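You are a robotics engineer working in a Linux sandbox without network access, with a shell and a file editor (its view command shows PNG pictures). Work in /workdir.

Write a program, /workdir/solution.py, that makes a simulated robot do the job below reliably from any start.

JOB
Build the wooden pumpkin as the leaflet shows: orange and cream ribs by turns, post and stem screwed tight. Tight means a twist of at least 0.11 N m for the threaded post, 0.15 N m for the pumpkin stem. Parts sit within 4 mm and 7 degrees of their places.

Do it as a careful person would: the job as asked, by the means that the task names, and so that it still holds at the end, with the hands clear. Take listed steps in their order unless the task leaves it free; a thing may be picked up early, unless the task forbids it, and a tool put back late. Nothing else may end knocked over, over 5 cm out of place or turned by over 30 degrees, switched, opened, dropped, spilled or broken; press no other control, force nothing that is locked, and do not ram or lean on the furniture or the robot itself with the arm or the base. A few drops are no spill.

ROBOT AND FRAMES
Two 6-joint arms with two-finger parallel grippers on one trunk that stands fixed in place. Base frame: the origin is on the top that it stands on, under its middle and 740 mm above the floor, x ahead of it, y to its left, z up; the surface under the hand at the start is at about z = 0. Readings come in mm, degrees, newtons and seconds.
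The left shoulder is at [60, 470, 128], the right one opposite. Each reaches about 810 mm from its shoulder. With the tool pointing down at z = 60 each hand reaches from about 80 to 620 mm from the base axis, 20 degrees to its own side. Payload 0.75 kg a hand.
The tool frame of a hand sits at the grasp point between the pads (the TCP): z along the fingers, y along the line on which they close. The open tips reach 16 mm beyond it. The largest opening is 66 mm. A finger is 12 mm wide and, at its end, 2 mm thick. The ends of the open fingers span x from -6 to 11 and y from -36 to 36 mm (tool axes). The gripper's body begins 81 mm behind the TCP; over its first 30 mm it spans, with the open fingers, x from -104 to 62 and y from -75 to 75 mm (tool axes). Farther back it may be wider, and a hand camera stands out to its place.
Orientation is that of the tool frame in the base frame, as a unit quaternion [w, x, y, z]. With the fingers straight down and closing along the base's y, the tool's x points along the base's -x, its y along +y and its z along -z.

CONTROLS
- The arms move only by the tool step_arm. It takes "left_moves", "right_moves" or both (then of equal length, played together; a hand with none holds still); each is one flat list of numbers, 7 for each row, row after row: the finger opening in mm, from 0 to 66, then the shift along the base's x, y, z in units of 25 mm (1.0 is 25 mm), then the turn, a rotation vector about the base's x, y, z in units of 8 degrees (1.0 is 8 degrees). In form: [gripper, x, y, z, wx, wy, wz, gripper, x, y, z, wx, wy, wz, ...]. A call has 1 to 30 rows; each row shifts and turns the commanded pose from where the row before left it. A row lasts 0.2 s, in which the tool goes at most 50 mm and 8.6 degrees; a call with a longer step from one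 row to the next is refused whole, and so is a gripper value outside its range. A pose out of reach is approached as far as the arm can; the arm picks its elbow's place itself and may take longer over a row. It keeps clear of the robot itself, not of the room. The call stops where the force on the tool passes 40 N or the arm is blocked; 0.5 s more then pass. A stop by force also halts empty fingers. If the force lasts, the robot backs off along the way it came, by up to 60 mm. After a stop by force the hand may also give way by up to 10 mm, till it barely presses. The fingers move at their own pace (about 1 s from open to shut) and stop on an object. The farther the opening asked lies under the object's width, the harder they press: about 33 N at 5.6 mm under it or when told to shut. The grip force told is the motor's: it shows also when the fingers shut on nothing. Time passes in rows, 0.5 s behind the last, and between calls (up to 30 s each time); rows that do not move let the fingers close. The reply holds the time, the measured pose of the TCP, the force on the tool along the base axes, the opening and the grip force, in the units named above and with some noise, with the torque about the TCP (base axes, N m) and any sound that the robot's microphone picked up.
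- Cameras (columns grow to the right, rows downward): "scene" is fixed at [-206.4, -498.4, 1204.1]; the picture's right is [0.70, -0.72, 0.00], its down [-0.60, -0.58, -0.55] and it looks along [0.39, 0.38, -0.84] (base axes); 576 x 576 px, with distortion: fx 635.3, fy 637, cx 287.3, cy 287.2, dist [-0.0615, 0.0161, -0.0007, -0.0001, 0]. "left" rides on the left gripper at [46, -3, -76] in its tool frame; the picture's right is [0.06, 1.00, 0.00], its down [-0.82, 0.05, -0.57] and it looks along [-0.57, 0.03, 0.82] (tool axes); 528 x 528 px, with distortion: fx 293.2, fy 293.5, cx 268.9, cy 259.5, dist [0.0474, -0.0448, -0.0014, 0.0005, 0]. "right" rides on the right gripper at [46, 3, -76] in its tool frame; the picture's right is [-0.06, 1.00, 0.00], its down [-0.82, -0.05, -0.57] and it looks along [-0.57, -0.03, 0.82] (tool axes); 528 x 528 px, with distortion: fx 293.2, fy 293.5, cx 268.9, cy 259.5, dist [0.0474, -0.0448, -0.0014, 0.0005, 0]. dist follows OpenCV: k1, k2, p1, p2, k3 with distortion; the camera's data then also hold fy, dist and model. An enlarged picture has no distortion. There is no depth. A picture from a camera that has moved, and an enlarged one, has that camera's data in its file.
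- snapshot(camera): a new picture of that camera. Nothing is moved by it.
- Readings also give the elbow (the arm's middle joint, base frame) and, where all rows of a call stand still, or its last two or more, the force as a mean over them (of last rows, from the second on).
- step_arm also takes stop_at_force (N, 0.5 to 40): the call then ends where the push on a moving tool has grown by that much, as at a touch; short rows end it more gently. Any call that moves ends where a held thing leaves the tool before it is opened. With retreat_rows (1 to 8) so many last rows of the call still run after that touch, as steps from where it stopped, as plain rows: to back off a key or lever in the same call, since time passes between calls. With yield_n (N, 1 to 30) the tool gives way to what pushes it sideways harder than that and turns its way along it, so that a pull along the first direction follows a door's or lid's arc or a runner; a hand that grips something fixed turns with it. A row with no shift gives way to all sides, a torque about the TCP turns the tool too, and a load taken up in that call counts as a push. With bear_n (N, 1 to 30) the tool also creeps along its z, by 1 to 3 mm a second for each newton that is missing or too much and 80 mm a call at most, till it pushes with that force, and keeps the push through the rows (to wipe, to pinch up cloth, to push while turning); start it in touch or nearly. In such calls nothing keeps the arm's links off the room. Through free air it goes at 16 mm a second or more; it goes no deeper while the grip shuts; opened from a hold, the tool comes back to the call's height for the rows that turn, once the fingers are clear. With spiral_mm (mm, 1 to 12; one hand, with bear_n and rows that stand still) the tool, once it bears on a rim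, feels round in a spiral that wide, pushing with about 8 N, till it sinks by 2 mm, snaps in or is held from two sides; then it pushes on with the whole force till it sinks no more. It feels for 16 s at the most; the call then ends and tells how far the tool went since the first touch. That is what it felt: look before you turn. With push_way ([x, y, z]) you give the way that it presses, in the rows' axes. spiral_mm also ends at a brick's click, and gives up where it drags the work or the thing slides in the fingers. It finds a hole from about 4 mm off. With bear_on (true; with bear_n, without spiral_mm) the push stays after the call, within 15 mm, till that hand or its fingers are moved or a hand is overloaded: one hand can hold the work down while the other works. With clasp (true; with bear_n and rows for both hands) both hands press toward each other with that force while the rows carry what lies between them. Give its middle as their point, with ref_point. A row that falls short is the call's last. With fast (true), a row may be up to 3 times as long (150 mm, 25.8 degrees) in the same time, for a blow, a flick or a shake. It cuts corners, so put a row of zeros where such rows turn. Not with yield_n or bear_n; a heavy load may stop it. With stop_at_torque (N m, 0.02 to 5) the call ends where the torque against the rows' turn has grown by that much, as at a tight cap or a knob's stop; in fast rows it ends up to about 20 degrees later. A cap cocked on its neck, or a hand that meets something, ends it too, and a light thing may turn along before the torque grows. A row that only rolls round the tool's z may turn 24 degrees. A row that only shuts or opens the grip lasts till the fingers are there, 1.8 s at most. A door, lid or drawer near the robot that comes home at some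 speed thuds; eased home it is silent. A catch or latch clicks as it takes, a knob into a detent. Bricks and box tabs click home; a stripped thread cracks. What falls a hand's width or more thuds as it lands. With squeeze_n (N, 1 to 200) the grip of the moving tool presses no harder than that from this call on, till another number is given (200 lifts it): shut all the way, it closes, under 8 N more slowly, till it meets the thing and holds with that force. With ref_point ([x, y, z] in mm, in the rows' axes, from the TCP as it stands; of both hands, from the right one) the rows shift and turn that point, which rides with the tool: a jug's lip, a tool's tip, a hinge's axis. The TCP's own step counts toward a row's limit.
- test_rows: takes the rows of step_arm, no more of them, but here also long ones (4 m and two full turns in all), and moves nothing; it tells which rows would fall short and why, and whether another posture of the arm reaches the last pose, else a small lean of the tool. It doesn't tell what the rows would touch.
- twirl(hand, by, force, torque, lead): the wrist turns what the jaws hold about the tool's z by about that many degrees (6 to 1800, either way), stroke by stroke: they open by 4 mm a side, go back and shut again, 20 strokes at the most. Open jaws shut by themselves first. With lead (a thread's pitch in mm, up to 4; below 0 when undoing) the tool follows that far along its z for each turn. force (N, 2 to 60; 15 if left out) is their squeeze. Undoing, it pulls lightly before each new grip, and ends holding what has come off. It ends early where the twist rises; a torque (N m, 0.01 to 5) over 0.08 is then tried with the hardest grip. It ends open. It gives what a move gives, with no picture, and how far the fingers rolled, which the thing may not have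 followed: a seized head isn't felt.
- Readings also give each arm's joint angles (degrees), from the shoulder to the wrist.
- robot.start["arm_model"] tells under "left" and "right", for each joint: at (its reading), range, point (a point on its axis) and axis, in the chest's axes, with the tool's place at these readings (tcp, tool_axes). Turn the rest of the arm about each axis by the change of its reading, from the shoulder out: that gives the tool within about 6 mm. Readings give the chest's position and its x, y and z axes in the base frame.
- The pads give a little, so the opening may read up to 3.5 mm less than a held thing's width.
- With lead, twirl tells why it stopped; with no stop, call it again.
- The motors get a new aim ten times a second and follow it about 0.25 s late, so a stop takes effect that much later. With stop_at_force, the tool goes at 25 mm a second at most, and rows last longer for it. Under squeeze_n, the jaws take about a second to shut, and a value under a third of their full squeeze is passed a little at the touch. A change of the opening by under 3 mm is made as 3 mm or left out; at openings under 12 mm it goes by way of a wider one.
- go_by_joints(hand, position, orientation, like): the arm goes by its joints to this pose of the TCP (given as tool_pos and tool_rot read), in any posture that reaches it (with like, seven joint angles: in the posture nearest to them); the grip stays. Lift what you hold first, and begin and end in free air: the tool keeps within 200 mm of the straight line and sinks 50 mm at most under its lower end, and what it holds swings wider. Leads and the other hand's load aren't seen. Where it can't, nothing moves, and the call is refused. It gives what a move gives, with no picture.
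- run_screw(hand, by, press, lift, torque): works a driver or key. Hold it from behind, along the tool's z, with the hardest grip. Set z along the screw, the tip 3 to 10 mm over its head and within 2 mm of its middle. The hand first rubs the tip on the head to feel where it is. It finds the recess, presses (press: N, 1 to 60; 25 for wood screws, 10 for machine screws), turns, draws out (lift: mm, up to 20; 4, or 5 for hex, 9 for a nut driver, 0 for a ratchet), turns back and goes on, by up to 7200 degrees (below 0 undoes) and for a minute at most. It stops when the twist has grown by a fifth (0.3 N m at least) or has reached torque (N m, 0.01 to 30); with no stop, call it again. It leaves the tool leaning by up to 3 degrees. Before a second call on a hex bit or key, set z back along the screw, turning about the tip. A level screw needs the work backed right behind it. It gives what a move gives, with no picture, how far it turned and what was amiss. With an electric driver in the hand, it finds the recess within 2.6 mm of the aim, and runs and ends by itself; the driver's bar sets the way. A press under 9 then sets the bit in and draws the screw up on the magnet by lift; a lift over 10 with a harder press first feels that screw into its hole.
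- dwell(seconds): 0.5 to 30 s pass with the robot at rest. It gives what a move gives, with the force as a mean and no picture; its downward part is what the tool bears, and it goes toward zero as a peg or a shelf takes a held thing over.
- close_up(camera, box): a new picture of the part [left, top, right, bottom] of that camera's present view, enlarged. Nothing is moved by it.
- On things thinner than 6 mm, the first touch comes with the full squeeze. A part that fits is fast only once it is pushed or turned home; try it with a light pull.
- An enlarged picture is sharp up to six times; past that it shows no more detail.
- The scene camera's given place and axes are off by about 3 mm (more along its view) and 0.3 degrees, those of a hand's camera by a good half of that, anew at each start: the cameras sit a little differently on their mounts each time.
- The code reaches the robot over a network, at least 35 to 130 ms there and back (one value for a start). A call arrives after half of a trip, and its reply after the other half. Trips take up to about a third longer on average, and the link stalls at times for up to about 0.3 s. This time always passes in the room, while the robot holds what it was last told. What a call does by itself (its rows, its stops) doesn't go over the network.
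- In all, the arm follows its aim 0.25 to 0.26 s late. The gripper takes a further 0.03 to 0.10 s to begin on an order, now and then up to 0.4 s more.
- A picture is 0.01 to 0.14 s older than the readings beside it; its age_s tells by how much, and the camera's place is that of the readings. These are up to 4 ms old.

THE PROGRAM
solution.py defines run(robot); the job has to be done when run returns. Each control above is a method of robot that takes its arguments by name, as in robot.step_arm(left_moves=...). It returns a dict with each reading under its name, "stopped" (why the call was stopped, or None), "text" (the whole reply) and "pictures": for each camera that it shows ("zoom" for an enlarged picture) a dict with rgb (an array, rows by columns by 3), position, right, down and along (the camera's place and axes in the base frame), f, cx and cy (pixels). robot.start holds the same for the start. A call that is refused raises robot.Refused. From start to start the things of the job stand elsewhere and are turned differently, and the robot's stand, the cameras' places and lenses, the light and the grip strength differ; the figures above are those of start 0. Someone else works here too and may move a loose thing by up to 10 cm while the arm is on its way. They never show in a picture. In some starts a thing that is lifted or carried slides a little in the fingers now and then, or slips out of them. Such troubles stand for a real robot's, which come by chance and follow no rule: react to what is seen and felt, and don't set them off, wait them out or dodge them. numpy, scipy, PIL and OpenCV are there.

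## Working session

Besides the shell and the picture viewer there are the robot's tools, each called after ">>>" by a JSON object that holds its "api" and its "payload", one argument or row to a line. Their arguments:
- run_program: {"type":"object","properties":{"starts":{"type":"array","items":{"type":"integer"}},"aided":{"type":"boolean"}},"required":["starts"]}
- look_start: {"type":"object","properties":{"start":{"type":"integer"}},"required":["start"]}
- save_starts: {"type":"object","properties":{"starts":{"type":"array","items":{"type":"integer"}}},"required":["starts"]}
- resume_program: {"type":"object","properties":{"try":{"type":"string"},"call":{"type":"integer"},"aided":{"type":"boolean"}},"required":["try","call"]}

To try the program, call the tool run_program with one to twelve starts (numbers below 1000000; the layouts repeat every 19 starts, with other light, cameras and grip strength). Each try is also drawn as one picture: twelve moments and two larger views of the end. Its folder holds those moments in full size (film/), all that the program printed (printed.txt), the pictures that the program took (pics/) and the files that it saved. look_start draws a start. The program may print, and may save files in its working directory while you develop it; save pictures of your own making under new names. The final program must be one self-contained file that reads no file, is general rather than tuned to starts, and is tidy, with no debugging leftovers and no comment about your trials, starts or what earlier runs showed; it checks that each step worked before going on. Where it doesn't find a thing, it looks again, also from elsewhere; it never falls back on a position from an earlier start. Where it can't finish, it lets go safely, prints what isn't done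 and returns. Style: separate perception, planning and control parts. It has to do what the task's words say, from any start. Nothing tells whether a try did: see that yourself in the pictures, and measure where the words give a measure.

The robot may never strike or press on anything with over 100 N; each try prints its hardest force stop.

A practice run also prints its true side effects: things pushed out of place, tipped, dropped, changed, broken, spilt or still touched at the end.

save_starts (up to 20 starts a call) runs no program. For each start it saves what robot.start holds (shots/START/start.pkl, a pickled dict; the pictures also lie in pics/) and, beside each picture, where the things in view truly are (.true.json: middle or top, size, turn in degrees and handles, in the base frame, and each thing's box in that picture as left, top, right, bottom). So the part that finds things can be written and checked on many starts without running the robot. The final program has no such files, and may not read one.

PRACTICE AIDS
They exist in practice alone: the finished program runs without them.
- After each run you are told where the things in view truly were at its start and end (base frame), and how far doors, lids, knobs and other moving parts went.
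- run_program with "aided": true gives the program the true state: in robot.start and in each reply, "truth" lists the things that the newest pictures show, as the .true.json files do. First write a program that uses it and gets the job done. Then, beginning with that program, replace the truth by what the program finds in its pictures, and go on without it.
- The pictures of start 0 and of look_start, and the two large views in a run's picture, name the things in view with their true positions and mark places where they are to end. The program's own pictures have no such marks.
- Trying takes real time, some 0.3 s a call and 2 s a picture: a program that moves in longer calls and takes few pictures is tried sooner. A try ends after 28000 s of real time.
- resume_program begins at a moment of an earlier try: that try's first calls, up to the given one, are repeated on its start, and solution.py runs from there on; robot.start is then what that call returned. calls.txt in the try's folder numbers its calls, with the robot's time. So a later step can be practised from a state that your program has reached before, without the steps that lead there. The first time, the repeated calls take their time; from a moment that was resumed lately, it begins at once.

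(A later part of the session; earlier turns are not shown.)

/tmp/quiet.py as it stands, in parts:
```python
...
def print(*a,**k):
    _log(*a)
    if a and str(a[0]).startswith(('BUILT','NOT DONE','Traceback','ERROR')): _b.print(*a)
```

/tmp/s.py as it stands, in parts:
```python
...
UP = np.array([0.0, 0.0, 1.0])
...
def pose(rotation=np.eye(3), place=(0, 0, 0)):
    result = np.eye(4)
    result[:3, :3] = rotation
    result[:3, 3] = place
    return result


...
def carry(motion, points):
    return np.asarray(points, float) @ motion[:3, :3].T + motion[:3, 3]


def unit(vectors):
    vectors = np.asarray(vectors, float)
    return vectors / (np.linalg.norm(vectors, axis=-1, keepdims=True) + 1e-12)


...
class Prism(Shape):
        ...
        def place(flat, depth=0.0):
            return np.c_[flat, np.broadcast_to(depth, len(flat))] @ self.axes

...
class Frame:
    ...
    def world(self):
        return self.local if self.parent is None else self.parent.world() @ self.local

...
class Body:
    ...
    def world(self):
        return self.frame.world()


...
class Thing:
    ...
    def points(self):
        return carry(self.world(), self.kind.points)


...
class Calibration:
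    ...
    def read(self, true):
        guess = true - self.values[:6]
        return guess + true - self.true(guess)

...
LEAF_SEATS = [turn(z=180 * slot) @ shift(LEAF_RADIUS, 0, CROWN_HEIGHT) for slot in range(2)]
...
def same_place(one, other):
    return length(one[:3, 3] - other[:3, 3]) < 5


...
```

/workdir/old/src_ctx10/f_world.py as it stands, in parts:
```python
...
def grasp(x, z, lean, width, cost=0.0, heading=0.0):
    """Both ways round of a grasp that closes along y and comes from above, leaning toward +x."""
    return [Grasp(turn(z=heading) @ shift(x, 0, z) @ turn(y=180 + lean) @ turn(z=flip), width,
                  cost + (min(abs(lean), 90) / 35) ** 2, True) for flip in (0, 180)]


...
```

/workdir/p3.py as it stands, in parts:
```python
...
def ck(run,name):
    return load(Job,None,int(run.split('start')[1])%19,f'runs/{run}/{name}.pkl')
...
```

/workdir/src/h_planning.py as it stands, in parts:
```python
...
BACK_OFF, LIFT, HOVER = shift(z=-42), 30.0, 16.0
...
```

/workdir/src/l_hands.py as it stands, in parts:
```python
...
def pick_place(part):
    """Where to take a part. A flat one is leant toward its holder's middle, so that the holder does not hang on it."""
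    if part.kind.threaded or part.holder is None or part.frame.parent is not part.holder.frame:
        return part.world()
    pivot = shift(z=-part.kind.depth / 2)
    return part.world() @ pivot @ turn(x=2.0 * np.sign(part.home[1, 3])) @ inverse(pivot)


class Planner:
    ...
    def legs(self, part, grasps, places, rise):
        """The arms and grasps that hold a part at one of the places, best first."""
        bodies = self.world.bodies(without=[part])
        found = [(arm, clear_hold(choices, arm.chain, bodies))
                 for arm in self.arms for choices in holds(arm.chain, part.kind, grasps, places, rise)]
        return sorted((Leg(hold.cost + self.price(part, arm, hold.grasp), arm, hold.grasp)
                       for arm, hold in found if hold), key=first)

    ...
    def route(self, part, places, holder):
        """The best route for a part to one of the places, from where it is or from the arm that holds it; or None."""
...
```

View /workdir/runs/075_start1011/f1575_458.jpg

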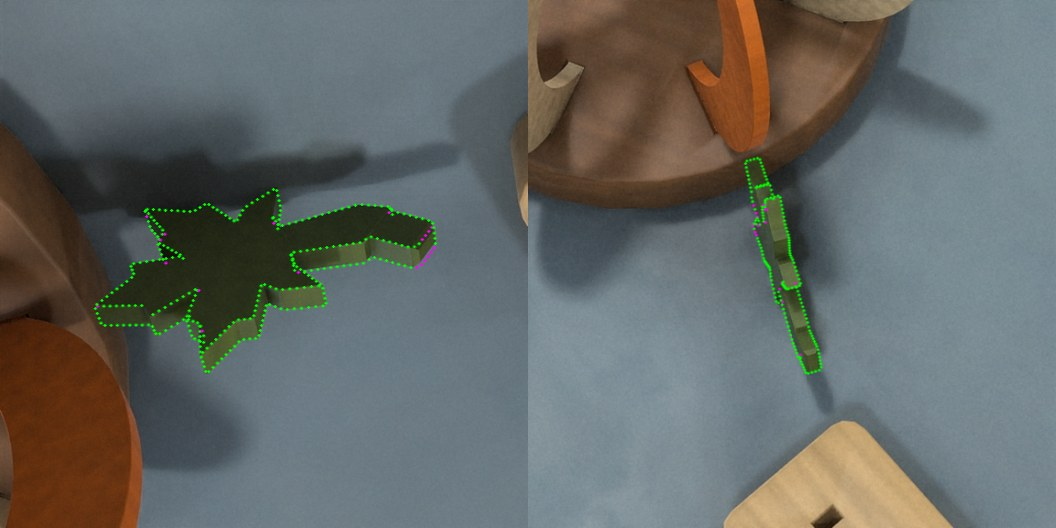

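View /workdir/runs/075_start1011/film.png

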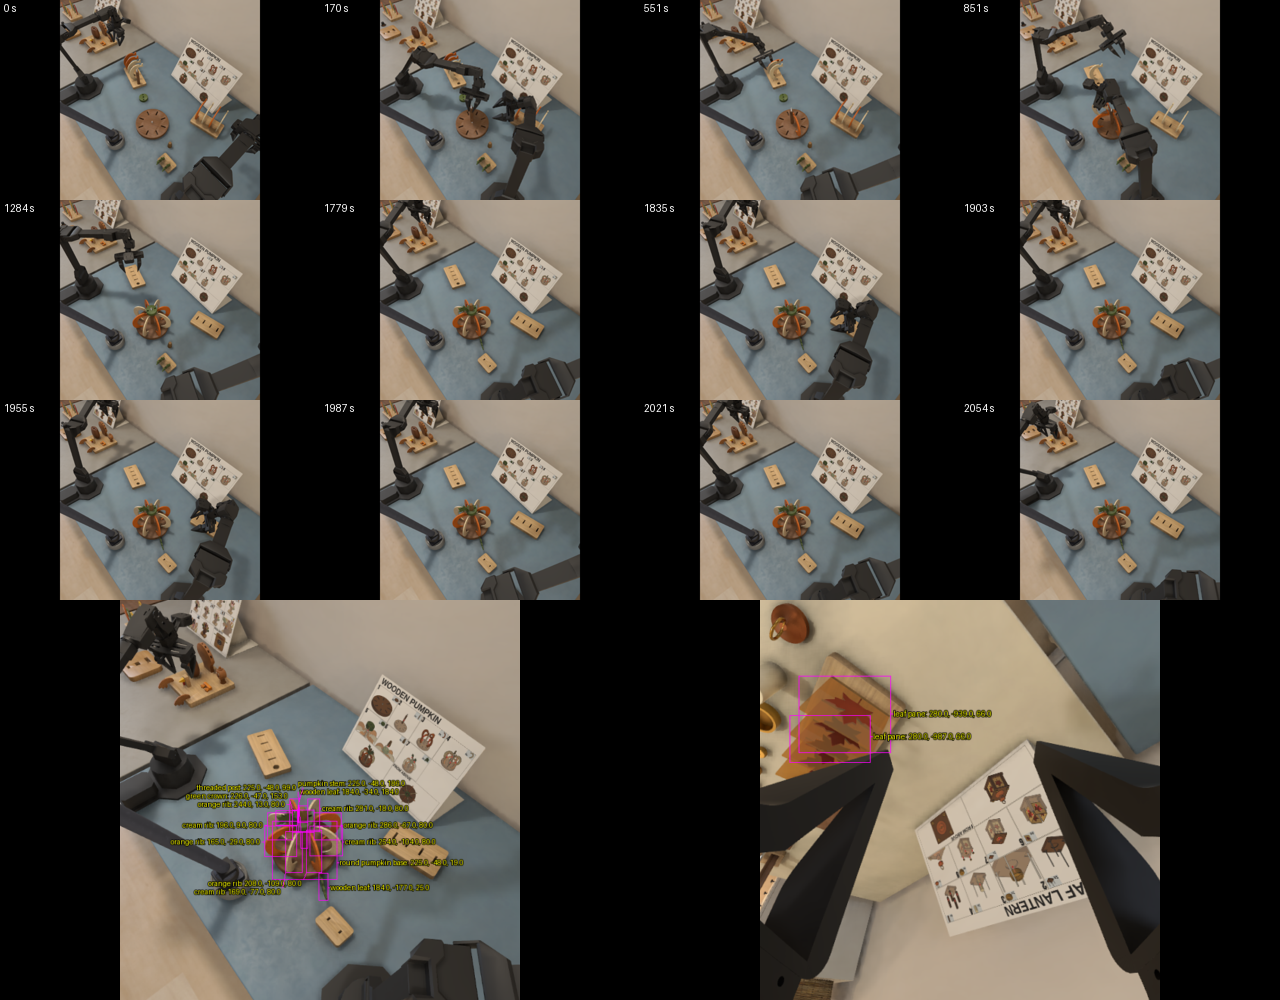

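```bash
cd /workdir && cat p1.py | head -60; sed -n 1,200p dbg.py | cut -c1-220
```

```text
import sys,time; exec(''.join(open(f).read() for f in sorted(__import__('glob').glob('src/[a-y]_*.py'))))
import pickle,glob,json
np.set_printoptions(precision=2,suppress=True,linewidth=200)
def say(*a): print(*a)
class R: pass
def offline(s):
    r=R(); r.start=pickle.load(open(f'shots/{s}/start.pkl','rb')); c=Job(r); w=c.world
    T=[t for f in glob.glob(f'shots/{s}/pics/*.true.json') for t in json.load(open(f))['things']]
    names={'round pumpkin base':w.base,'long rib rack':w.holders[0],'short rib rack':w.holders[1],'leaf block':w.holders[2],'green crown':w.crown,'pumpkin stem':w.stem}
    for t in T:
        if t['name'] in names:
            W=shift(*t['centre'])@turn(z=t['yaw']); n=t['name']
            names[n].frame.local=W@shift(z=5) if 'base' in n else W@turn(z=-90)@shift(z=-11) if 'rack' in n or 'block' in n else W@shift(z=-t['size'][2]/2)
            if names[n] in w.missing: w.missing.remove(names[n])
    return c
if __name__=='__main__':
  for s in map(int,sys.argv[1:]):
    c=offline(s); w=c.world; t0=time.time(); out=[]
    def do(part,onto,seats):
        if w.carrier(part) in w.missing: out.append(part.name+':?')
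        else:
            try:
                r=c.planner.route(part,[onto.world()@x for x in seats],None); out.append(f"{part.name}:"+'>'.join(f"{p.arm.side[0]}{p.cost:.1f}/{180-tilt(p.grasp.place):.0f}" for p in r))
            except Trouble as e: out.append(part.name+':FAIL')
        part.frame.parent,part.frame.local=onto.frame,seats[0]; w.mounted[part]=seats[0]
        if part in w.missing: w.missing.remove(part)
        if part.kind.round or part is w.crown: down(part)
    def down(part):
        out.append(str([(l.arm.side[0],round(float(l.cost),1)) for l in c.planner.legs(part,[g for g in part.kind.grasps if g.cost==0],[part.world()],LIFT)[:1]]))
    do(w.post,w.base,[np.eye(4)])
    sl=c.share_seats()
    for r in sorted(w.ribs,key=lambda r:r.material!='orange'): do(r,w.base,[sl[r]])
    do(w.crown,w.post,[turn(z=bearing(sl[r][:3,3])+3)@shift(z=118) for r in w.ribs if r.material=='orange'])
    do(w.stem,w.post,[shift(z=139)]); down(w.crown)
    for k,l in enumerate(w.leaves): do(l,w.crown,[LEAF_SEATS[k]])
    print(s,' '.join(out).replace('orange rib:','').replace('cream rib:',''),f'{time.time()-t0:.0f}s',flush=True)

# ---- development aids ----
import time as _time, pickle as _pickle, os as _os, traceback as _tb
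np.set_printoptions(linewidth=220, suppress=True, precision=2)
class _D: fuse=None; drops=0; chance=0; rng=np.random.default_rng(1); n=0; truth={}; t0=_time.process_time(); clock=0; pics=0; log=[]; cell=None; save=True; seen={}; watch=('green crown','threaded post','pumpkin stem','r
import builtins as _b
def _log(*a):
    with open('log.txt','a') as f: _b.print(*a,file=f)
def print(*a,**k): _log(*a); _b.print(*a)
def say(*a): _log(f"[{_D.n:3d} {_D.clock:5.0f}s cpu{_time.process_time()-_D.t0:4.0f}]", *a)
class Spy:
    def __init__(s, robot): s.r=robot; s.start=robot.start; s.Refused=robot.Refused; s._truth(robot.start)
    def _truth(s, r):
        t=r.get('truth')
        if t:
            _D.truth=t['things'] if isinstance(t,dict) else t
            for x in _D.truth:
                if x['name'] in _D.watch:
                    now=(*np.round(x['centre']).astype(int).tolist(),round(x['yaw']),round(x['tilt'])); old=_D.seen.get(x['name'],(9999,)*5)
                    if now[3]!=old[3] or np.abs(np.subtract(now,old)).max()>1: _D.seen[x['name']]=now; say('      TRUE',x['name'],now)
    def _sabotage(s,name,k):
        key=next((a for a in k if a.endswith('_moves')),None)
        arm=_D.cell and key and next(a for a in _D.cell.arms if key.startswith(a.side))
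        if name!='step_arm' or not arm or not arm.part or _D.fuse is None or k[key][0]>1: return None
        rows=len(k[key])//7
        if _D.fuse>=rows: _D.fuse-=rows; return None
        head=k[key][:7*_D.fuse]; _D.fuse=None; _D.drops+=1; wide=min(66.0,arm.gap+6)
        mv=k[key][len(head):len(head)+14]; mv[0::7]=[wide]*(len(mv)//7)
        s.r.step_arm(**{key:(head+mv)[-210:]}); s.r.step_arm(**{key:[wide,0,0,0,0,0,0]}); z=-arm.tool.world()[:3,2]
        r=s.r.step_arm(**{key:[0.0,0,0,0,0,0,0]}); _D.n+=2; r['stopped']='SABOTAGE '+arm.part.name+f' at {arm.part.world()[:3,3].round()}'
        return r
    def __getattr__(s, name):
        def call(**k):
            r=s._sabotage(name,k) or getattr(s.r,name)(**k); _D.n+=1; _D.clock=r.get('clock',_D.clock); s._truth(r); _D.last=r
            if 'right_ft_torque' in r: _D.move=r
            if r.get('stopped'): say('STOPPED',name,r['stopped'])
            for a in r:
                if a not in('stopped','text','truth','pictures','taken','clock') and not a.startswith(('left_','right_','chest')) and 'joints allow' not in a and 'times;' not in a: say('NOTE',name,a,':',r[a])
            return r
        return call
def _overlay(fit,view,size=528):
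    im=view.rgb.copy(); 
    for c in fit.contours:
        if c.view is not view: continue
        uv=view.project(c.points,c.body.world())
        for p,o in zip(uv,c.hits()): cv2.circle(im,tuple(np.round(p*16).astype(int)),14,(0,255,0) if o else (255,0,255),-1,cv2.LINE_AA,4)
    return cv2.resize(im,(size,size),interpolation=cv2.INTER_AREA)
_Fit=Fit
class Fit(_Fit):
    def __init__(s,views,bodies,slacks,blockers,reach=6.0):
        _Fit.__init__(s,views,bodies,slacks,blockers,reach)
        names={}
        if _D.cell:
            names={t.frame:t.name for t in _D.cell.world.things}
            for a in _D.cell.arms: names[a.tool]=a.side; names[a.pads]='pads'
        _D.pics+=1; tag=f'f{_D.n:04d}_{_D.pics}'
        big=[(names.get(f,'cam'),c) for f,c in zip(s.frames,s.changes) if np.abs(c).max()>0.6]
        say('  fit',tag,' '.join(f"{names.get(b.frame,'?').split()[-1]}:"+'/'.join(f'{s.support(b,view=v):.2f}' for v in views) for b in bodies if b.material),'|',' '.join(f'{n}{np.round(c,1)}' for n,c in big))
        for b in bodies:
            cs=[c for c in s.contours if c.body is b and c.rim.any()]
            if cs and len(bodies)<3 or cs and b.material=='green' and b.frame in slacks and np.min(slacks[b.frame])>3: say('  rims',tag,names.get(b.frame,'?'),*[f'{c.view.size[0]}:'+np.array2string(np.percentile(c.contra
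        if _D.save: cv2.imwrite(tag+'.jpg',np.hstack([_overlay(s,v) for v in views])[...,::-1],[cv2.IMWRITE_JPEG_QUALITY,88])
_cell_init=Cell.__init__
def _ci(s,robot): _D.cell=s; _cell_init(s,robot)
Cell.__init__=_ci
def trace(cls,*names):
    for name in names:
        def wrap_(f,name=name):
            def g(s,*a,**k):
                say(name,*[getattr(x,'name',getattr(x,'side','')) for x in (s,*a) if hasattr(x,'name') or hasattr(x,'side')])
                try: return f(s,*a,**k)
                except Trouble as e: say('TROUBLE in',name,':',e); raise
            return g
        setattr(cls,name,wrap_(getattr(cls,name)))
def truth(*words):
    for t in _D.truth:
        if any(w in t['name'] for w in words): say('  truth',t['name'],t['centre'],'yaw',t['yaw'],'tilt',t['tilt'],t['foot_top_z'])
def show_world(cell):
    for t in cell.world.things:
        if t.frame.parent is None: say('  world',t.name,t.world()[:3,3],round(bearing(t.world()[:,0]),1),'MISSING' if t in cell.world.missing else '')
_learn=Calibration.learn
def _le(s,*a):
    _learn(s,*a); say('  calib',np.array([length(w@to_twist(b@s.chain.tool(s.true(r))@s.mount)) for r,b,w in s.sightings]),s.values[[1,2,3,4,5,18,19,20,21,22,23]])
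Calibration.learn=_le
def dump(cell,name):
    """checkpoint of the program's knowledge"""
    w=cell.world; frames=[t.frame for t in w.things]+[a.pads for a in cell.arms]
    st=dict(things=[(t.frame.local,None if t.frame.parent is None else frames.index(t.frame.parent)) for t in w.things],missing=[w.things.index(t) for t in w.missing],
        fixtures=w.fixtures[3:] and [(b.shape.facets[0][0][:,:2],b.shape.far) for b in w.fixtures[3:]],scene=cell.eyes.scene.frame.local,
        arms=[dict(d={k:getattr(a,k) for k in('fix','opening','command','in_step','wanted','play','most_play','owed','read','gap')},cal=a.calibration.values,pads=a.pads.local,colour=cell.eyes.cameras[a].lens.table_colour
                   part=a.part and w.things.index(a.part),grasp=a.grasp and tuple(a.grasp)) for a in cell.arms],mounted={w.things.index(t):x for t,x in w.mounted.items()},shares={w.things.index(t):x for t,x in cell.share
    _pickle.dump(st,open(name+'.pkl','wb')); say('CHECKPOINT',name,'call',_D.n)
def load(cls,robot,start,path):
    spy=Spy(robot); spy.start=_pickle.load(open(f'/workdir/shots/{start}/start.pkl','rb')); cell=cls(spy); st=_pickle.load(open(path,'rb'))
    w=cell.world; frames=[t.frame for t in w.things]+[a.pads for a in cell.arms]
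    for t,(l,p) in zip(w.things,st['things']): t.frame.local=l; t.frame.parent=None if p is None else frames[p]
    w.missing=[w.things[k] for k in st['missing']]
    for o,h in st['fixtures']: w.place_leaflet(o)
    cell.eyes.scene.frame.local=st['scene']; w.mounted={w.things[k]:x for k,x in st['mounted'].items()}; cell.shares={w.things[k]:x for k,x in st['shares'].items()}
    for a,d in zip(cell.arms,st['arms']):
        a.__dict__.update(d['d']); a.calibration.adopt(np.r_[d['cal'],np.zeros(24-len(d['cal']))]); a.pads.local=d['pads']; cell.eyes.cameras[a].lens.table_colour=d['colour']
        a.part=None if d['part'] is None else w.things[d['part']]; a.grasp=d['grasp'] and Grasp(*(*d['grasp'],True)[:4]); a.refresh()
    return cell
_creep=Arm.creep; _D.creeps=[]
def _cr(s,step,point=(0,0,0),free=False):
    c0,r0,p0=s.command,s.read,carry(s.tool.world(),point); _creep(s,step,point,free)
    _D.creeps.append((_D.n,s.side,free,c0,r0,s.command,s.read,np.array(step,float),carry(s.tool.world(),point)-p0,s.most_play))
    if len(_D.creeps)%20==0: _pickle.dump(_D.creeps,open('creeps.pkl','wb'))
Arm.creep=_cr
def after(cls,name,show):
    f=getattr(cls,name)
    def g(s,*a,**k):
        n=_D.n; r=f(s,*a,**k); t=show(s,r,_D.n-n,*a,**k)
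        if t: say(*t)
        return r
    setattr(cls,name,g)
def _rel(part,onto,seat): return to_twist(inverse(onto.world()@seat)@part.world())
after(Hands,'gauge',lambda s,sup,n,part,onto,target,loose=():('   gauge',carry(part.world(),part.kind.tip)-target,np.zeros(1),f'sup {sup:.2f}',*[to_twist(a.pads.local) for a in s.arms if a.part]))
after(Hands,'press_in',lambda s,r,n,arm,*a:('   pressed',round(r,1),'calls',n,_D.move[arm.side+'_ft_force'],arm.most_play))
after(Hands,'off_seat',lambda s,r,n,part,onto,seat:('   OFFSEAT',part.name,r))
def _yaw(n): return next((t['yaw'] for t in _D.truth if t['name']==n),np.nan)
def _true_crown(): return wrap(_yaw('green crown')-_yaw('orange rib'),90)
after(Job,'crown_bearing',lambda s,r,n:('   CROWN',round(r,1),'true',_true_crown()))
after(Hands,'screw_down',lambda s,r,n,part,*a:('   SCREWED',part.name,round(r,3)))
after(Planner,'route',lambda s,r,n,part,*a:('   ROUTE',part.name,r and [(l.arm.side,round(float(l.cost),1),np.round(l.grasp.place[:3,3]).tolist(),round(180-tilt(l.grasp.place))) for l in r]))
after(Eyes,'confirm',lambda s,r,n,cam,t,p,least=0:('   confirm',[c.name for c in cam],t.name,round(float(r),2),'askew' if t.askew else '',t.world()[:3,3],round(tilt(t.world()))))
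after(Hands,'stroke',lambda s,r,n,arm,fr:('   stroke',round(r[0],3),r[1],'friction',round(fr,3),'calls',n,'gap',arm.gap))
after(Arm,'take',lambda s,r,n,*a:('   took',s.gap,_D.move[s.side+'_finger_force']))
trace(Hands,'pick','hover','release','screw_down')
def _fuse(s,r,n,part,g):
    _D.fuse=int(_D.rng.integers(2,75)) if _D.rng.random()<_D.chance and not getattr(part,'dropped',0) else None
    if _D.fuse: part.dropped=1
after(Arm,'take',_fuse)
def _found(s,r,n,cam,view,t,area):
    if r and t.kind.grasps:
        mid=carry(t.world(),t.body.shape.middle); near=[x for x in _D.truth if t.name.split()[-1] in x['name']]
        x=min(near,key=lambda x:length(x['centre']-mid),default=None)
        return ('   SPOT',cam.name,t.name,'askew' if t.askew else '',mid.round(),round(tilt(t.world())),'true',x and (x['centre'],x['tilt'],x['foot_top_z']))
after(Eyes,'spot',_found)
_rate=Search.rate
def _hr(s,arm,holder,by):
    out=[]
    def rate(x,p,b): r=_rate(x,p,b); out.append(r.round(2)); return r
    Search.rate=rate
    try: r=_has(s,arm,holder,by)
    finally: Search.rate=_rate
    say('   RISEN',holder.name,r,*out); return r
_has=Eyes.has_risen; Eyes.has_risen=_hr

_succ=succeeds
def succeeds(action,*a):
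    def act(*a):
        try: action(*a)
        except Trouble: raise
        except Exception: print('ERROR',_tb.format_exc()[-900:]); raise
    return _succ(act,*a)
after(Eyes,'absent',lambda s,r,n,t:('   ABSENT',[p.name for p in r],'in sight',sum(s.in_sight(p) for p in s.world.group(t)[1:])))
```

```bash
cd /workdir && cat src/k_cell.py src/j_eyes.py
```

```text
# =====================================================================================
# Control: the two arms among the things
# =====================================================================================

def from_above(ways):
    return ways[:, 2] ** 4


def from_side(ways):
    return length(ways[:, :2])


class Cell:
    """Moves the arms clear of all things and of each other, and takes them where they can see."""
    LOOKOUTS = [(x, y * side) for x, y in ((230, 130), (430, 130), (430, 380), (210, 330)) for side in (1, -1)]

    def __init__(self, robot):
        self.arms = [Arm(robot, side) for side in ("left", "right")]
        self.world = World([arm.chain.shoulder for arm in self.arms])
        self.eyes = Eyes(robot, self.world, self.arms)
        self.parks = {arm: parking_postures(arm.chain, self.eyes.scene.lens.eye()) for arm in self.arms}
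        self.random = np.random.default_rng(0)

    def other(self, arm):
        return self.arms[1 - self.arms.index(arm)]

    @staticmethod
    def nearest(arms, point):
        return min(arms, key=lambda arm: length(arm.chain.shoulder[:2] - point[:2]))

    def space(self, arm, others=None):
        load = carry(arm.in_hand(), arm.part.kind.points) if arm.part else np.zeros((0, 3))
        return Space(arm.chain, arm.gap, self.world.bodies(without=[arm.part]),
                     self.other(arm).balls() if others is None else others, load)

    def go(self, arm, goal):
        """Take an arm to a posture if there is a clear way; say whether there is."""
        space = self.space(arm)
        if space.clearance(arm.joints)[0] > Space.MARGIN:
            arm.fall_in_step()
        if travel_length(goal - arm.joints) < 15:
            return True
        path = space.path(arm.joints, goal, self.random)
        if path is not None:
            arm.fix = np.eye(4)
            arm.follow(path, space.clearance(path))
        return path is not None

    def park(self, arm, choice=0):
        """Take an arm up and out to its side; with a load it stays over the table."""
        goals = np.roll(self.parks[arm], -choice, 0)
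        if arm.part:
            goals[:, 0] = -15 * arm.chain.outward
        if not any(self.go(arm, goal) for goal in goals):
            raise Trouble(f"the {arm.side} arm finds no clear way")

    def travel(self, arm, goal):
        """Take an arm to a posture. The other one, if it is empty, makes way."""
        other = self.other(arm)
        if other.part or gaps(arm_balls(arm.chain, goal, arm.gap), other.balls()) > Space.MARGIN:
            if self.go(arm, goal):
                return
        if not other.part:
            self.park(other)
            if self.go(arm, goal):
                return
        raise Trouble(f"the {arm.side} arm finds no clear way")

    def vantages(self, arm, points, near, others=None, facing=None, distances=(180, 230, 300)):
        """Postures from which the arm's camera sees the points, best first.

        They should be `near` a posture, clear of the balls `others`, and look a way that `facing` rates highly.
        """
        target, mount = points.mean(0), arm.calibration.mount
        joints, tools = viewpoints(arm.chain, mount, target, distances, (20, 35, 50, 65, 80))
        room = self.space(arm, others).clearance(joints) if len(joints) else np.zeros(0)
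        joints, eyes = joints[room > 25], (tools @ mount)[room > 25, :3, 3]
        blockers = Blockers(self.world.bodies(), self.other(arm).balls())
        shown = np.array([1 - blockers.hide(points, eye).mean() for eye in eyes])
        scores = shown * (230 / length(eyes - target)) ** 0.5
        if facing is not None:
            scores *= 0.3 + facing(unit(target - eyes))
        return joints[np.argsort(travel_length(joints - near) / 4000 + strain(arm.chain, joints) / 30 - scores)]

    def look_toward(self, arm, points, **wishes):
        """Take an empty hand to its best vantage on some points; say whether it has one."""
        vantages = self.vantages(arm, points, arm.joints, **wishes)
        if len(vantages):
            arm.grip(OPEN)
            self.travel(arm, vantages[0])
        return len(vantages) > 0

    def survey(self):
        """Find the things on the table, and learn how the arms and cameras truly stand."""
        for arm in self.arms:
            self.park(arm)
        self.eyes.note_leaflet()
        self.search_by_scene()
        if self.world.base in self.world.missing:
            raise Trouble("the base is not to be seen")
        for arm in self.arms:
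            self.calibrate(arm)
        if not self.eyes.aim_scene():
            raise Trouble("the base is not where it was")
        self.take_stock()

    def calibrate(self, arm, wanted=6):
        """Look at the base in postures that differ much."""
        base = self.world.base
        joints, tools = viewpoints(arm.chain, arm.calibration.mount, base.world()[:3, 3], (240, 290),
                                   (45, 60, 75), (-60, 0, 60))
        good = (self.space(arm).clearance(joints) > 35) & (arm.chain.room(joints) > 8)
        joints, steepness = joints[good], -(tools @ arm.calibration.mount)[good, 2, 2]
        merits, apart = steepness - length(joints[:, 3:]) / 1000, np.full(len(joints), np.inf)
        arm.calibration.sightings.clear()
        for _ in range(2 * wanted):
            goal = joints[np.argmax(merits)]
            self.travel(arm, goal)
            if self.eyes.sight_base(arm) and len(arm.calibration.sightings) == wanted:
                return self.park(arm)
            merits = apart = np.minimum(apart, length((joints - goal) * [2, 2, 2, 1, 1.5, 0.6]))
        raise Trouble(f"the {arm.side} hand's camera does not show the base")

    def take_stock(self):
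        """See that the things on the table are still where they were, and look for those that are not.

        A stray part is too small for the scene camera to tell how it lies, so a hand's camera has to see it too.
        """
        world, eyes = self.world, self.eyes
        for thing in world.standing():
            if thing not in world.missing and not thing.askew and eyes.in_sight(thing):
                if not eyes.confirm([eyes.scene], thing, [thing.world()]):
                    world.lose(thing)
        strays = [thing for thing in world.missing if thing.kind.grasps]
        self.search_by_scene()
        for part in set(strays) & set(world.standing()):
            world.lose(part)
        self.search_by_hands()
        self.search_by_scene()

    def search_by_scene(self):
        """Look for missing things with the scene camera, and with the arms out of its way in several postures."""
        for choice in range(3):
            if self.world.missing:
                for arm in self.arms:
                    self.park(arm, choice)
                self.eyes.find(self.eyes.scene)

    def search_by_hands(self):
        """Look for missing things from above: where they were last seen, and then all over the table."""
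        free = [arm for arm in self.arms if not arm.part]
        for middle in [thing.world()[:2, 3] for thing in self.world.missing] + self.LOOKOUTS:
            if self.world.missing and free:
                arm = self.nearest(free, middle)
                for joints in self.lookouts(arm, middle)[:1]:
                    arm.grip(OPEN)
                    self.travel(arm, joints)
                    self.eyes.find(self.eyes.cameras[arm], (middle, (190, 190)))

    def lookouts(self, arm, middle):
        """Good postures, in a chance order, for looking at a part of the table along with the scene camera."""
        spots, eye = ground_spots(middle, (60, 60), 30) + 50 * UP, self.eyes.scene.lens.eye()
        joints = self.vantages(arm, spots, arm.joints, distances=(300, 360),
                               facing=lambda ways: length(np.cross(ways, unit(spots[0] - eye))) * -ways[:, 2])
        hidden = [Blockers(balls=arm_balls(arm.chain, posture, OPEN)).hide(spots, eye).mean() for posture in joints]
        return joints[np.argsort(hidden + np.arange(len(joints)) / 60 + 0.15 * self.random.random(len(joints)))]


# =====================================================================================
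# Perception: keeping the world in line with what the cameras show
# =====================================================================================

class Camera:
    """The scene camera, or the one on an arm."""

    def __init__(self, robot, name, arm=None):
        picture = robot.start["pictures"][name]
        self.robot, self.name = robot, name
        self.frame = arm.eye if arm else Frame(picture_pose(picture))
        self.lens = View(picture, self.frame, np.zeros(3) if arm else None)

    def faces(self, point):
        return self.lens.contains(self.lens.project(point))

    def view(self, points=None, margin=12.0):
        """A new picture: the whole one, or an enlarged one of these points."""
        if points is None:
            picture = self.robot.snapshot(camera=self.name)["pictures"][self.name]
        else:
            size = self.lens.size[0]
            pixels = np.clip(self.lens.project(points), 0, size)
            half = np.ptp(pixels, axis=0).max() / 2 + margin * self.lens.scale(points.mean(0))
            half = np.clip(half, size / 12, size / 2 - 1)
            middle = np.clip((pixels.min(0) + pixels.max(0)) / 2, half, size - half)
            box = np.r_[middle - half, middle + half].tolist()
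            picture = self.robot.close_up(camera=self.name, box=box)["pictures"]["zoom"]
        return View(picture, self.frame, self.lens.table_colour)


class Eyes:
    """Finds things and measures their poses, and with them those of the hands."""
    HAND_SLACK = (1.5, 1.5, 1.5, 0.5, 0.5, 0.5)
    SCENE_SLACK = (0.5, 0.5, 2, 0.1, 0.1, 0.05)
    RANGE_SLACK = (0, 0, 10, 0, 0, 0)
    PAD_SLACK = (3, 1, 3, 1, 4, 1)
    SEATED_SLACK = (0.3, 0.3, 0.5, 1, 1, 1)
    SCREW_SLACK = (0.3, 0.3, 1, 0.3, 0.3, 0)
    LOOSE_SLACK = (4, 4, 4, 5, 5, 5)
    TABLE = (330, 0), (330, 560)

    def __init__(self, robot, world, arms):
        self.world, self.arms = world, arms
        self.scene = Camera(robot, "scene")
        self.cameras = {arm: Camera(robot, arm.side, arm) for arm in arms}

    def balls(self):
        return np.concatenate([arm.balls() for arm in self.arms])

    def blockers(self):
        return Blockers(self.world.bodies(), self.balls())

    def holder(self, thing):
        return next((arm for arm in self.arms if arm.pads is thing.frame.parent), None)

    def fit(self, views, things, reach=4.0, loose=()):
        """Fit things to the views. If the first is free to turn and its slots do not show, search for them."""
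        fit, thing = self.fit_edges(views, things, reach, loose), things[0]
        free = thing in loose or len(things) == 1 and not self.holder(thing)
        shown, fitted = fit.support(thing.body, rims=True), [frame.local for frame in fit.frames]
        if free and thing.kind.slots and shown < 0.6:
            thing.frame.put(slots_found(views, self.blockers(), thing.world(), *thing.kind.slots))
            turned = self.fit_edges(views, things, 3, loose)
            if turned.support(thing.body, rims=True) > shown + 0.1:
                turned.starts = fit.starts
                return turned
            self.restore(fit.frames, fitted)
        return fit

    def fit_edges(self, views, things, reach, loose):
        """Fit things, the hands that hold or see them and the scene camera to the views."""
        slacks = {}
        for thing in things:
            holder = self.holder(thing)
            if holder:
                slacks.update({holder.pads: self.PAD_SLACK, holder.tool: self.HAND_SLACK})
            elif thing in loose or thing.askew and thing.frame.parent is None:
                slacks[thing.frame] = self.LOOSE_SLACK * np.array([1, 1, 1, 1, 1, not thing.kind.threaded])
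            elif thing.frame.parent:
                seat = self.world.mounted.get(thing, thing.home)
                thing.frame.local = seat @ from_twist(0.8 * to_twist(inverse(seat) @ thing.frame.local))
                slacks[thing.frame] = self.SCREW_SLACK if thing.kind.threaded else self.SEATED_SLACK
            else:
                steep = np.abs(thing.world()[2, :3]) > 0.9
                slacks[thing.frame] = np.r_[reach * ~steep, 2 * reach * steep]
        for view in views:
            if view.frame.parent:
                slacks[view.frame.parent] = self.HAND_SLACK
            elif len(views) > 1:
                slacks[view.frame] = self.SCENE_SLACK
            elif self.world.base in things:
                slacks[view.frame] = self.RANGE_SLACK
        fit = Fit(views, [body for thing in things for body in thing.bodies], slacks, self.blockers(), reach)
        for arm in self.arms:
            arm.keep_fit()
        return fit

    def restore(self, frames, places):
        for frame, place in zip(frames, places):
            frame.local = place
        for arm in self.arms:
            arm.keep_fit()

    def undo(self, fit):
        self.restore(fit.frames, fit.starts)

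    def searcher(self, view, thing, floors=()):
        """A search for a thing, with what it bears, where the view shows nothing else that is known.

        It may lie on the bodies `floors`, so these count only where they show their own colour.
        """
        group = self.world.group(thing)
        others = self.world.bodies(without=group)
        taken = view.covered([body for body in others if body.material and body not in floors])
        for body in set(floors) & set(others):
            taken |= view.covered([body]) & (view.mask(body.material) > 0.15 * view.mask(thing.body.material))
        return Search(view, thing.frame, [member.body for member in group], view.covered(others, self.balls()), taken)

    def search(self, view, thing, area):
        """Scores and poses of a thing on the table, best first."""
        search, rests = self.searcher(view, thing), thing.kind.rests
        if len(self.world.group(thing)) > 1:
            rests = spun(rests[0], 12)
        found = search.on_ground(rests, area)
        sides_up = {tuple(place[2].round(1)): place for _, place in found[::-1]}
        places = distinct([place for _, place in found[:5]] + list(sides_up.values()))
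        steps = [search.step / 2, search.step / 2, 0, 0, 0, 6 * (len(rests) > 1)]
        return ranked(polish([search], place, steps, pose(place[:3, :3].T)) for place in places) or [(0.0, None)]

    def search_askew(self, views, part, area):
        """Scores and poses of a part that leans on something or has dropped straight down, best first."""
        floors = [thing.body for thing in (self.world.base, *self.world.holders)]
        searches, middle = [self.searcher(view, part, floors) for view in views], part.body.shape.middle
        rated = [(np.mean([search.rate(place[None], 0.6 * search.step) for search in searches]), place)
                 for _, place in in_the_air(searches, area)[:500]]
        places = [place for _, place in ranked(rated)[:24]] + [shift(z=-drop) @ part.world() for drop in (0, 15, 30)]
        steps = [0.7 * searches[0].step] * 3 + [8, 8, 8 * (not part.kind.threaded)]
        return ranked(polish(searches, place, steps, shift(*middle)) for place in places)

    def search_on_base(self, part):
        """Scores and poses, best first, of a part that lies on the base and has its colour."""
        base = self.world.base
        if part.material != base.material or base in self.world.missing:
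            return []
        view = self.scene.view(base.points(), margin=50)
        search = EdgeSearch(view, part.frame, [part.body], view.covered(balls=self.balls()))
        found = search.on_ground([shift(z=BASE_TOP) @ rest for rest in part.kind.rests],
                                 (base.world()[:2, 3], (170, 170)))
        return ranked(polish([search], place, (2, 2, 0, 0, 0, 3), pose(place[:3, :3].T, part.body.shape.middle))
                      for score, place in found[:6] if score > 0.6)

    def in_sight(self, thing):
        """Whether the scene camera should see most of a thing and what it bears."""
        group = self.world.group(thing)
        points = np.concatenate([thinned(member.points(), 20) for member in group])
        blockers = Blockers(self.world.bodies(without=group), self.balls())
        return blockers.hide(points, self.scene.lens.eye()).mean() < 0.3

    def absent(self, thing):
        """The parts on a thing that the scene camera should see and does not."""
        group = self.world.group(thing)
        fit = self.fit([self.scene.view(np.concatenate([member.points() for member in group]))], group)
        return [part for part in group[1:] if self.in_sight(part) and fit.support(part.body) < 0.25]

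    def measure(self, views, thing):
        """Fit a thing that stands free, with what it bears, to some views. Tells how well it shows, up to 1."""
        group = self.world.group(thing)
        fit = self.fit(views, group, reach=9)
        rims = [fit.support(thing.body, rims=True)] if thing.kind.slots and len(group) == 1 else []
        return np.mean([fit.support(*member.bodies) for member in group] + rims) * self.world.rests(thing)

    def confirm(self, cameras, thing, places, least=0.45):
        """Put a thing at the best of some poses close together and tell how well it shows; 0 if under `least`."""
        group, results = self.world.group(thing), []
        frames = [member.frame for member in group] + [self.scene.frame] + [arm.tool for arm in self.arms]
        starts = [frame.local for frame in frames]
        thing.frame.put(places[0])
        points = np.concatenate([member.points() for member in group])
        views = [camera.view(points, margin=25) for camera in cameras]
        for place in places:
            thing.frame.put(place)
            results.append((self.measure(views, thing) - tilt(place) / 3000, [frame.local for frame in frames]))
            self.restore(frames, starts)
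        support, found = max(results, key=first)
        if support < least:
            return 0.0
        self.restore(frames, found)
        return support

    def confirm_best(self, cameras, thing, found, least=0.45):
        """Confirm a thing at the best of the poses that a search has found, or at a good one beside it."""
        best, middle = found[0][0], thing.body.shape.middle
        if best < 0.2:
            return 0.0
        places = [place for score, place in found
                  if score > 0.7 * best and length(carry(place, middle) - carry(found[0][1], middle)) < 30]
        places = distinct([place @ flip for place in places[:6] for flip in thing.kind.flips])
        return self.confirm(cameras, thing, places, least)

    def shows_at(self, camera, part, onto, place):
        """Put a stray part at a place on another thing if it shows there; say whether it does."""
        carrier, last = self.world.carrier(onto), part.world()
        if carrier in self.world.missing:
            return False
        part.frame.parent, part.frame.local = onto.frame, place
        fit = self.fit([camera.view(np.r_[part.points(), onto.points()])], self.world.group(carrier))
        shows = fit.support(part.body) > 0.55
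        if not shows:
            self.undo(fit)
            part.frame.parent, part.frame.local = None, last
        return shows

    def spot(self, camera, view, thing, area):
        """Put a thing where it shows in an area, and say whether that is sure.

        Only a hand's camera sees a part askew, or is trusted where it shows poorly.
        """
        thing.askew = False
        cameras = list(dict.fromkeys([camera, self.scene]))
        support = self.confirm_best(cameras, thing, self.search(view, thing, area))
        if support < 0.7 and thing.kind.grasps:
            if camera is self.scene:
                return False
            thing.askew = True
            found = self.search_on_base(thing) or self.search_askew([view, self.scene.view()], thing, area)
            thing.askew = bool(self.confirm_best(cameras, thing, found, max(support + 0.05, 0.55)))
        return support > 0 or thing.askew

    def find(self, camera, area=TABLE):
        """Look for the missing things in one picture; first the large ones, and those that show best."""
        view, missing = camera.view(), self.world.missing
        scores = {thing: self.search(view, thing, area)[0][0] + thing.body.shape.radius / 200 for thing in missing}
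        for thing in sorted(missing, key=lambda thing: (bool(thing.kind.grasps), bool(thing.holder), -scores[thing])):
            missing.remove(thing)
            at_home = thing.holder and self.shows_at(camera, thing, thing.holder, thing.home)
            if not (at_home or self.spot(camera, view, thing, area)):
                missing.append(thing)

    def note_leaflet(self):
        view = self.scene.view()
        outline = find_leaflet(view, view.covered(balls=self.balls()))
        if outline is not None:
            self.world.place_leaflet(outline)

    def sight_base(self, arm):
        """Calibrate an arm by where the base shows its camera to be; say whether the base shows."""
        camera, base = self.cameras[arm], self.world.base
        view = camera.view()
        if not camera.lens.table_colour.any():
            view.table_colour = camera.lens.table_colour = view.find_table_colour()
        view.frame = Frame(arm.eye.world())
        search = Search(view, base.frame, [base.body], view.covered(balls=self.balls()))
        _, place = polish([search], base.world(), (16, 16, 0, 0, 0, 0))
        place = slots_found([view], Blockers(), place, *BASE_KIND.slots)
        view.frame.put(base.world() @ inverse(place) @ view.frame.world())
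        blockers = Blockers(self.world.bodies(), placed(self.balls(), view.frame.world() @ inverse(arm.eye.world())))
        for reach in (10, 3):
            fit = Fit([view], base.bodies, {view.frame: (25, 25, 25, 6, 6, 6)}, blockers, reach)
        if min(fit.support(base.body), fit.support(base.body, rims=True)) < 0.55:
            return False
        arm.calibration.learn(arm.read, view.frame.world(), np.linalg.inv(fit.information))
        arm.refresh()
        return True

    def aim_scene(self):
        """Correct the scene camera by the base; say whether the base still shows where it was."""
        base = self.world.base
        view = self.scene.view(base.points(), margin=30)
        fit = Fit([view], base.bodies, {view.frame: (3, 3, 5, 0.3, 0.3, 0.3)}, self.blockers(), reach=12)
        shows = max(fit.support(base.body), fit.support(base.body, rims=True)) > 0.5
        if not shows:
            self.undo(fit)
        return shows

    def look_at(self, arm, part):
        """Measure a part, and what it stands in, from the arm's camera; say whether it shows where it should."""
        carrier = self.world.carrier(part)
        things, points = self.world.group(carrier), np.r_[part.points(), carrier.points()]
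        views = [camera.view(points) for camera in [self.cameras[arm]] + [self.scene] * carrier.askew]
        for reach in (4, 9):
            fit = self.fit(views, things, reach)
            if fit.support(part.body, view=views[0]) > 0.55 - 0.01 * reach:
                return True
            self.undo(fit)
        return False

    def has_risen(self, arm, holder, by):
        """Whether a holder shows higher up than where it stood."""
        places = np.array([holder.world(), shift(z=by) @ holder.world()])
        points = np.r_[holder.points(), holder.points() + by * UP]
        views = [camera.view(points) for camera in (self.scene, self.cameras[arm])]
        stayed, risen = np.mean([self.searcher(view, holder).rate(places, 3.0) for view in views], 0)
        return risen > stayed

    def gauge(self, part, onto, target, loose=()):
        """Measure a part against the thing that takes it, near the point `target`, with all the cameras."""
        things = list(dict.fromkeys([part, *self.world.group(self.world.carrier(onto))]))
        points = np.r_[part.points(), target + 45 * np.r_[np.eye(3)[:2], -np.eye(3)[:2]]]
        views = [camera.view(points) for camera in (self.scene, *self.cameras.values()) if camera.faces(target)]
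        fit = self.fit(views, things, 5, loose)
        if self.holder(part) and fit.support(part.body) < 0.8:
            for place in self.search_in_hand(views, part):
                support, fitted = fit.support(part.body), [frame.local for frame in fit.frames]
                if support > 0.85:
                    break
                self.holder(part).pads.put(place @ inverse(part.frame.local))
                slipped = self.fit(views, things, 5)
                if slipped.support(part.body) > support + 0.02:
                    slipped.starts, fit = fit.starts, slipped
                else:
                    self.restore(fit.frames, fitted)
        return fit

    def search_in_hand(self, views, part):
        """The likeliest poses, best first, of a held part that may have slid and turned between the pads."""
        behind = [thing.body for thing in self.world.things if thing is not part]
        searches = [self.searcher(view, part, behind) for view in views]
        searches += [EdgeSearch(view, part.frame, [part.body], view.covered(balls=self.balls())) for view in views]
        slides = self.holder(part).pads.world() @ [shift(x, 0, z) for x, z, _ in ground_spots((0, 0), (24, 24), 3)]
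        step, found = 250 / length(carry(part.frame.local, part.kind.points)).max(), []
        for angle in np.arange(-80, 81, step):
            places = slides @ turn(y=angle) @ part.frame.local
            scores = np.mean([search.rate(places, 3.0) for search in searches], 0)
            found += [(scores[k], places[k]) for k in np.argsort(-scores)[:3]]
        found = ranked(polish(searches, place, (2, 0, 2, 0, step / 2, 0), inverse(part.frame.local), rounds=2)
                       for place in distinct([place for _, place in ranked(found)[:40]])[:8])
        return distinct([place for _, place in found])[:5]
```

```bash
cd /workdir && cat > p25.py <<'EOF'
exec(open('p3.py').read().split("def limit")[0])
c=ck('075_start1011','s13'); w=c.world
leaf=[l for l in w.leaves if l not in w.mounted][0]
h=unit(np.array([12,27.5,0.]))
x=0.545*h+0.839*UP; z=0.839*h-0.545*UP; x=unit(x); z=unit(z-(z@x)*x); y=np.cross(z,x)
leaf.frame.parent=None; leaf.frame.local=pose(np.c_[x,y,z],np.array([168.99,-203.49,18.45])); leaf.askew=True
print(leaf.points()[:,2].min(), carry(leaf.world(),leaf.body.shape.middle))
taken=[w.mounted[o] for o in w.leaves if o in w.mounted]
places=[w.crown.world()@s for s in LEAF_SEATS if not any(same_place(s,o) for o in taken)]
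k=leaf.kind
picks=c.planner.legs(leaf,k.grasps,[pick_place(leaf)],LIFT)
print(len(picks),[(l.arm.side,round(float(l.cost),1),l.grasp.place[:3,3].round().tolist(),l.grasp.firm) for l in picks[:20]])
puts=c.planner.legs(leaf,k.firm_grasps,places,k.depth+HOVER)
print(len(puts),[(l.arm.side,round(float(l.cost),1),l.grasp.place[:3,3].round().tolist()) for l in puts[:20]])
t=time.time(); r=c.planner.route(leaf,places,None); print(r and [(l.arm.side,round(float(l.cost),1),l.grasp.place[:3,3].round().tolist()) for l in r],time.time()-t)
print(w.missing,[ (t.name) for t in w.missing])
EOF
python3 p25.py
```

```text
2.2019897421526125 [ 180.98 -176.     24.97]
0 []
22 [('right', 0.4, [20.0, 0.0, 35.0]), ('right', 0.6, [20.0, 0.0, 35.0]), ('right', 0.7, [20.0, 0.0, 35.0]), ('right', 0.7, [20.0, 0.0, 35.0]), ('right', 0.9, [20.0, 0.0, 35.0]), ('right', 1.1, [20.0, 0.0, 35.0]), ('right', 1.5, [20.0, 0.0, 35.0]), ('right', 1.5, [27.0, 0.0, 32.0]), ('right', 1.6, [20.0, 0.0, 35.0]), ('right', 2.0, [27.0, 0.0, 32.0]), ('right', 2.5, [17.0, 0.0, 49.0]), ('right', 2.7, [17.0, 0.0, 49.0]), ('right', 2.8, [20.0, 0.0, 49.0]), ('right', 2.9, [20.0, 0.0, 35.0]), ('right', 2.9, [20.0, 0.0, 35.0]), ('right', 2.9, [27.0, 0.0, 32.0]), ('right', 3.1, [20.0, 0.0, 49.0]), ('right', 3.4, [27.0, 0.0, 32.0]), ('right', 3.6, [14.0, 0.0, 49.0]), ('right', 3.7, [14.0, 0.0, 49.0])]
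None 0.15088748931884766
[] []
```

```bash
cd /workdir && sed -n 976,1030p runs/075_start1011/log.txt | cut -c1-230
```

```text
[1351  1724s cpu 125]    ROUTE leaf [('right', 2.1, [20.0, 0.0, 35.0], 10)]
[1351  1724s cpu 125] pick leaf
[1353  1730s cpu 125]   fit f1353_282 block:0.89 leaf:0.95 | right[-0.3  0.  -1.  -0.1  0.2  0. ]
[1355  1736s cpu 126]   fit f1355_283 block:0.82 leaf:0.90 | leaf block[ 0.5  0.6 -0.  -0.   0.  -0. ] leaf[ 0.1 -0.1  0.8 -0.   0.2 -0. ] right[ 0.   0.1 -0.7  0.2  0.3  0. ]
[1361  1743s cpu 126]    took 4.4 32.7
[1370  1750s cpu 126]    RISEN leaf block False [0.53 0.51] [0.76 0.35]
[1370  1750s cpu 126] hover right crown
[1373  1756s cpu 126] STOPPED step_arm SABOTAGE leaf at [ 132. -299.   49.]
[1373  1756s cpu 126] TROUBLE in hover : the leaf slipped out of the right hand
Trouble: the leaf slipped out of the right hand.
[1373  1756s cpu 126] recover
[1373  1756s cpu 126] withdraw left
[1373  1756s cpu 126] withdraw right
[1378  1772s cpu 126] take_stock
[1379  1772s cpu 127]   fit f1379_284 base:0.88 rib:0.93 rib:0.91 rib:0.88 rib:0.91 rib:0.88 rib:0.93 rib:0.92 rib:0.90 leaf:0.91 post:0.84 crown:0.90 stem:0.82 | 
[1379  1772s cpu 127]    confirm ['scene'] base 0.89  [223.89 -43.9   24.  ] 0
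[1380  1772s cpu 127]   fit f1380_285 rack:0.95 | long rack[-0.6 -3.1 -0.   0.  -0.   0. ]
[1380  1772s cpu 127]    confirm ['scene'] long rack 0.95  [370.5  349.36  -0.  ] 0
[1381  1772s cpu 127]   fit f1381_286 rack:0.67 | short rack[-1.4 -2.9 -0.  -0.  -0.   0.1]
[1381  1772s cpu 127]    confirm ['scene'] short rack 0.67  [ 466.23 -259.11   -0.  ] 0
[1382  1772s cpu 127]   fit f1382_287 block:0.90 | leaf block[-2.  -1.7 -0.   0.   0.  -0.1]
[1382  1772s cpu 127]    confirm ['scene'] leaf block 0.9  [ 135.83 -274.56   -0.  ] 0
[1384  1772s cpu 127]   fit f1384_288 block:0.90 leaf:0.10 | leaf[-0.  -0.1  0.   0.3 -1.2 -0.1]
[1385  1772s cpu 127]   fit f1385_289 leaf:0.45 | leaf[ 0.  0.  3. -0.  5.  0.]
[1385  1772s cpu 127]   fit f1385_290 leaf:0.35 | leaf[ 0.8 -0.   1.9 -0.  -5.2 -0. ]
[1385  1772s cpu 127]   fit f1385_291 leaf:0.53 | leaf[-0.1  0.   3.7 -0.   0.4 -0. ]
[1385  1772s cpu 127]    confirm ['scene'] leaf 0.5  [ 198.17 -141.11    3.  ] 90
[1389  1779s cpu 128]   fit f1389_292 block:0.90 leaf:0.07 | leaf[ 0.  -0.1  0.   0.1 -0.7 -0.3]
[1390  1779s cpu 128]   fit f1390_293 leaf:0.38 | leaf[ 0.7  0.   2.1  0.   5.7 -0. ]
[1390  1779s cpu 128]   fit f1390_294 leaf:0.34 | leaf[ 2.5 -0.   2.9 -0.  10.7 -0. ]
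[1390  1779s cpu 128]   fit f1390_295 leaf:0.34 | leaf[  2.6  -0.    0.8  -0.  -10.   -0. ]
[1390  1779s cpu 128]    confirm ['scene'] leaf 0.0  [ 198.17 -141.11    3.  ] 90
[1394  1784s cpu 128]   fit f1394_296 block:0.90 leaf:0.10 | leaf[ 0.  -0.1  0.   0.2 -0.7 -0.2]
[1395  1784s cpu 128]   fit f1395_297 leaf:0.36 | leaf[ 0.2  0.   2.5 -0.   4.4  0. ]
[1395  1784s cpu 128]   fit f1395_298 leaf:0.32 | leaf[ 0.2 -0.  -2.4  0.   4.9 -0. ]
[1395  1784s cpu 128]   fit f1395_299 leaf:0.57 | leaf[ 0.9 -0.   6.  -0.   5.8 -0. ]
[1395  1784s cpu 128]   fit f1395_300 leaf:0.31 | leaf[ 1.2  0.   0.9 -0.  -4.9  0. ]
[1395  1784s cpu 128]   fit f1395_301 leaf:0.33 | leaf[ 2.6 -0.   3.2  0.   2.9 -0. ]
[1395  1784s cpu 128]    confirm ['scene'] leaf 0.54  [ 198.33 -141.04    3.  ] 90
[1400  1794s cpu 129]   fit f1400_302 block:0.68 leaf:0.05 | leaf block[ 1.5  2.8 -0.  -0.  -0.  -0.1]
[1402  1794s cpu 129]   fit f1402_303 leaf:0.43/0.17 | leaf[-1.5 -0.   1.2  0.   1.6 -0. ] right[-0.   1.  -1.   0.2  0.2 -0.3]
[1402  1794s cpu 129]   fit f1402_304 leaf:0.34/0.27 | leaf[ 7.6 -0.  -3.9  0.  -5.1 -0. ] right[ 1.6 -0.7  1.1  0.4  1.  -0.2]
[1402  1794s cpu 129]   fit f1402_305 leaf:0.36/0.18 | leaf[ 5.1 -0.  -3.4  0.  -1.7  0. ] right[0.4 0.1 0.1 0.3 0.5 0.7]
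[1402  1794s cpu 129]    confirm ['right', 'scene'] leaf 0.0  [ 198.33 -141.04    3.  ] 90
[1405  1794s cpu 136]   fit f1405_306 leaf:0.93/0.90 | leaf[-0.3 -1.6  1.3  0.4 -1.   0.8] right[ 1.  -1.2 -1.   0.3 -0.3 -0.1] cam[-0.1  0.2 -1.2 -0.1 -0.   0. ]
[1405  1794s cpu 136]   fit f1405_307 leaf:0.35/0.67 | leaf[ 0.8 -0.3  0.4 -0.4  3.4  0.4] right[ 0.3 -0.3 -0.9 -0.1  0.2 -0.3] cam[-0.1  0.1  0.6 -0.  -0.   0. ]
[1405  1794s cpu 136]   fit f1405_308 leaf:0.31/0.60 | leaf[ 0.4 -0.8  2.3 -4.6  1.7 -3.4] right[0.  0.4 1.  0.4 0.2 0.4] cam[ 0.  -0.1 -0.8  0.   0.  -0. ]
[1405  1794s cpu 136]   fit f1405_309 leaf:0.32/0.73 | leaf[ 0.2  0.2 -1.4 -0.6 -2.  -2.3] right[ 0.5 -0.8 -1.5  0.1 -0.1  0.4]
[1405  1794s cpu 136]    confirm ['right', 'scene'] leaf 0.89 askew [ 168.57 -202.08   17.68] 123
[1405  1794s cpu 136]    SPOT right leaf askew [ 181. -175.   24.] 123 true ([184.0, -177.0, 25.0], 123, [-16.0, 66.0])
[1405  1794s cpu 136]    ROUTE leaf None
Trouble: no hand can take the leaf to its place.
[1405  1794s cpu 136] recover
[1405  1794s cpu 136] withdraw left
[1405  1794s cpu 136] withdraw right
```

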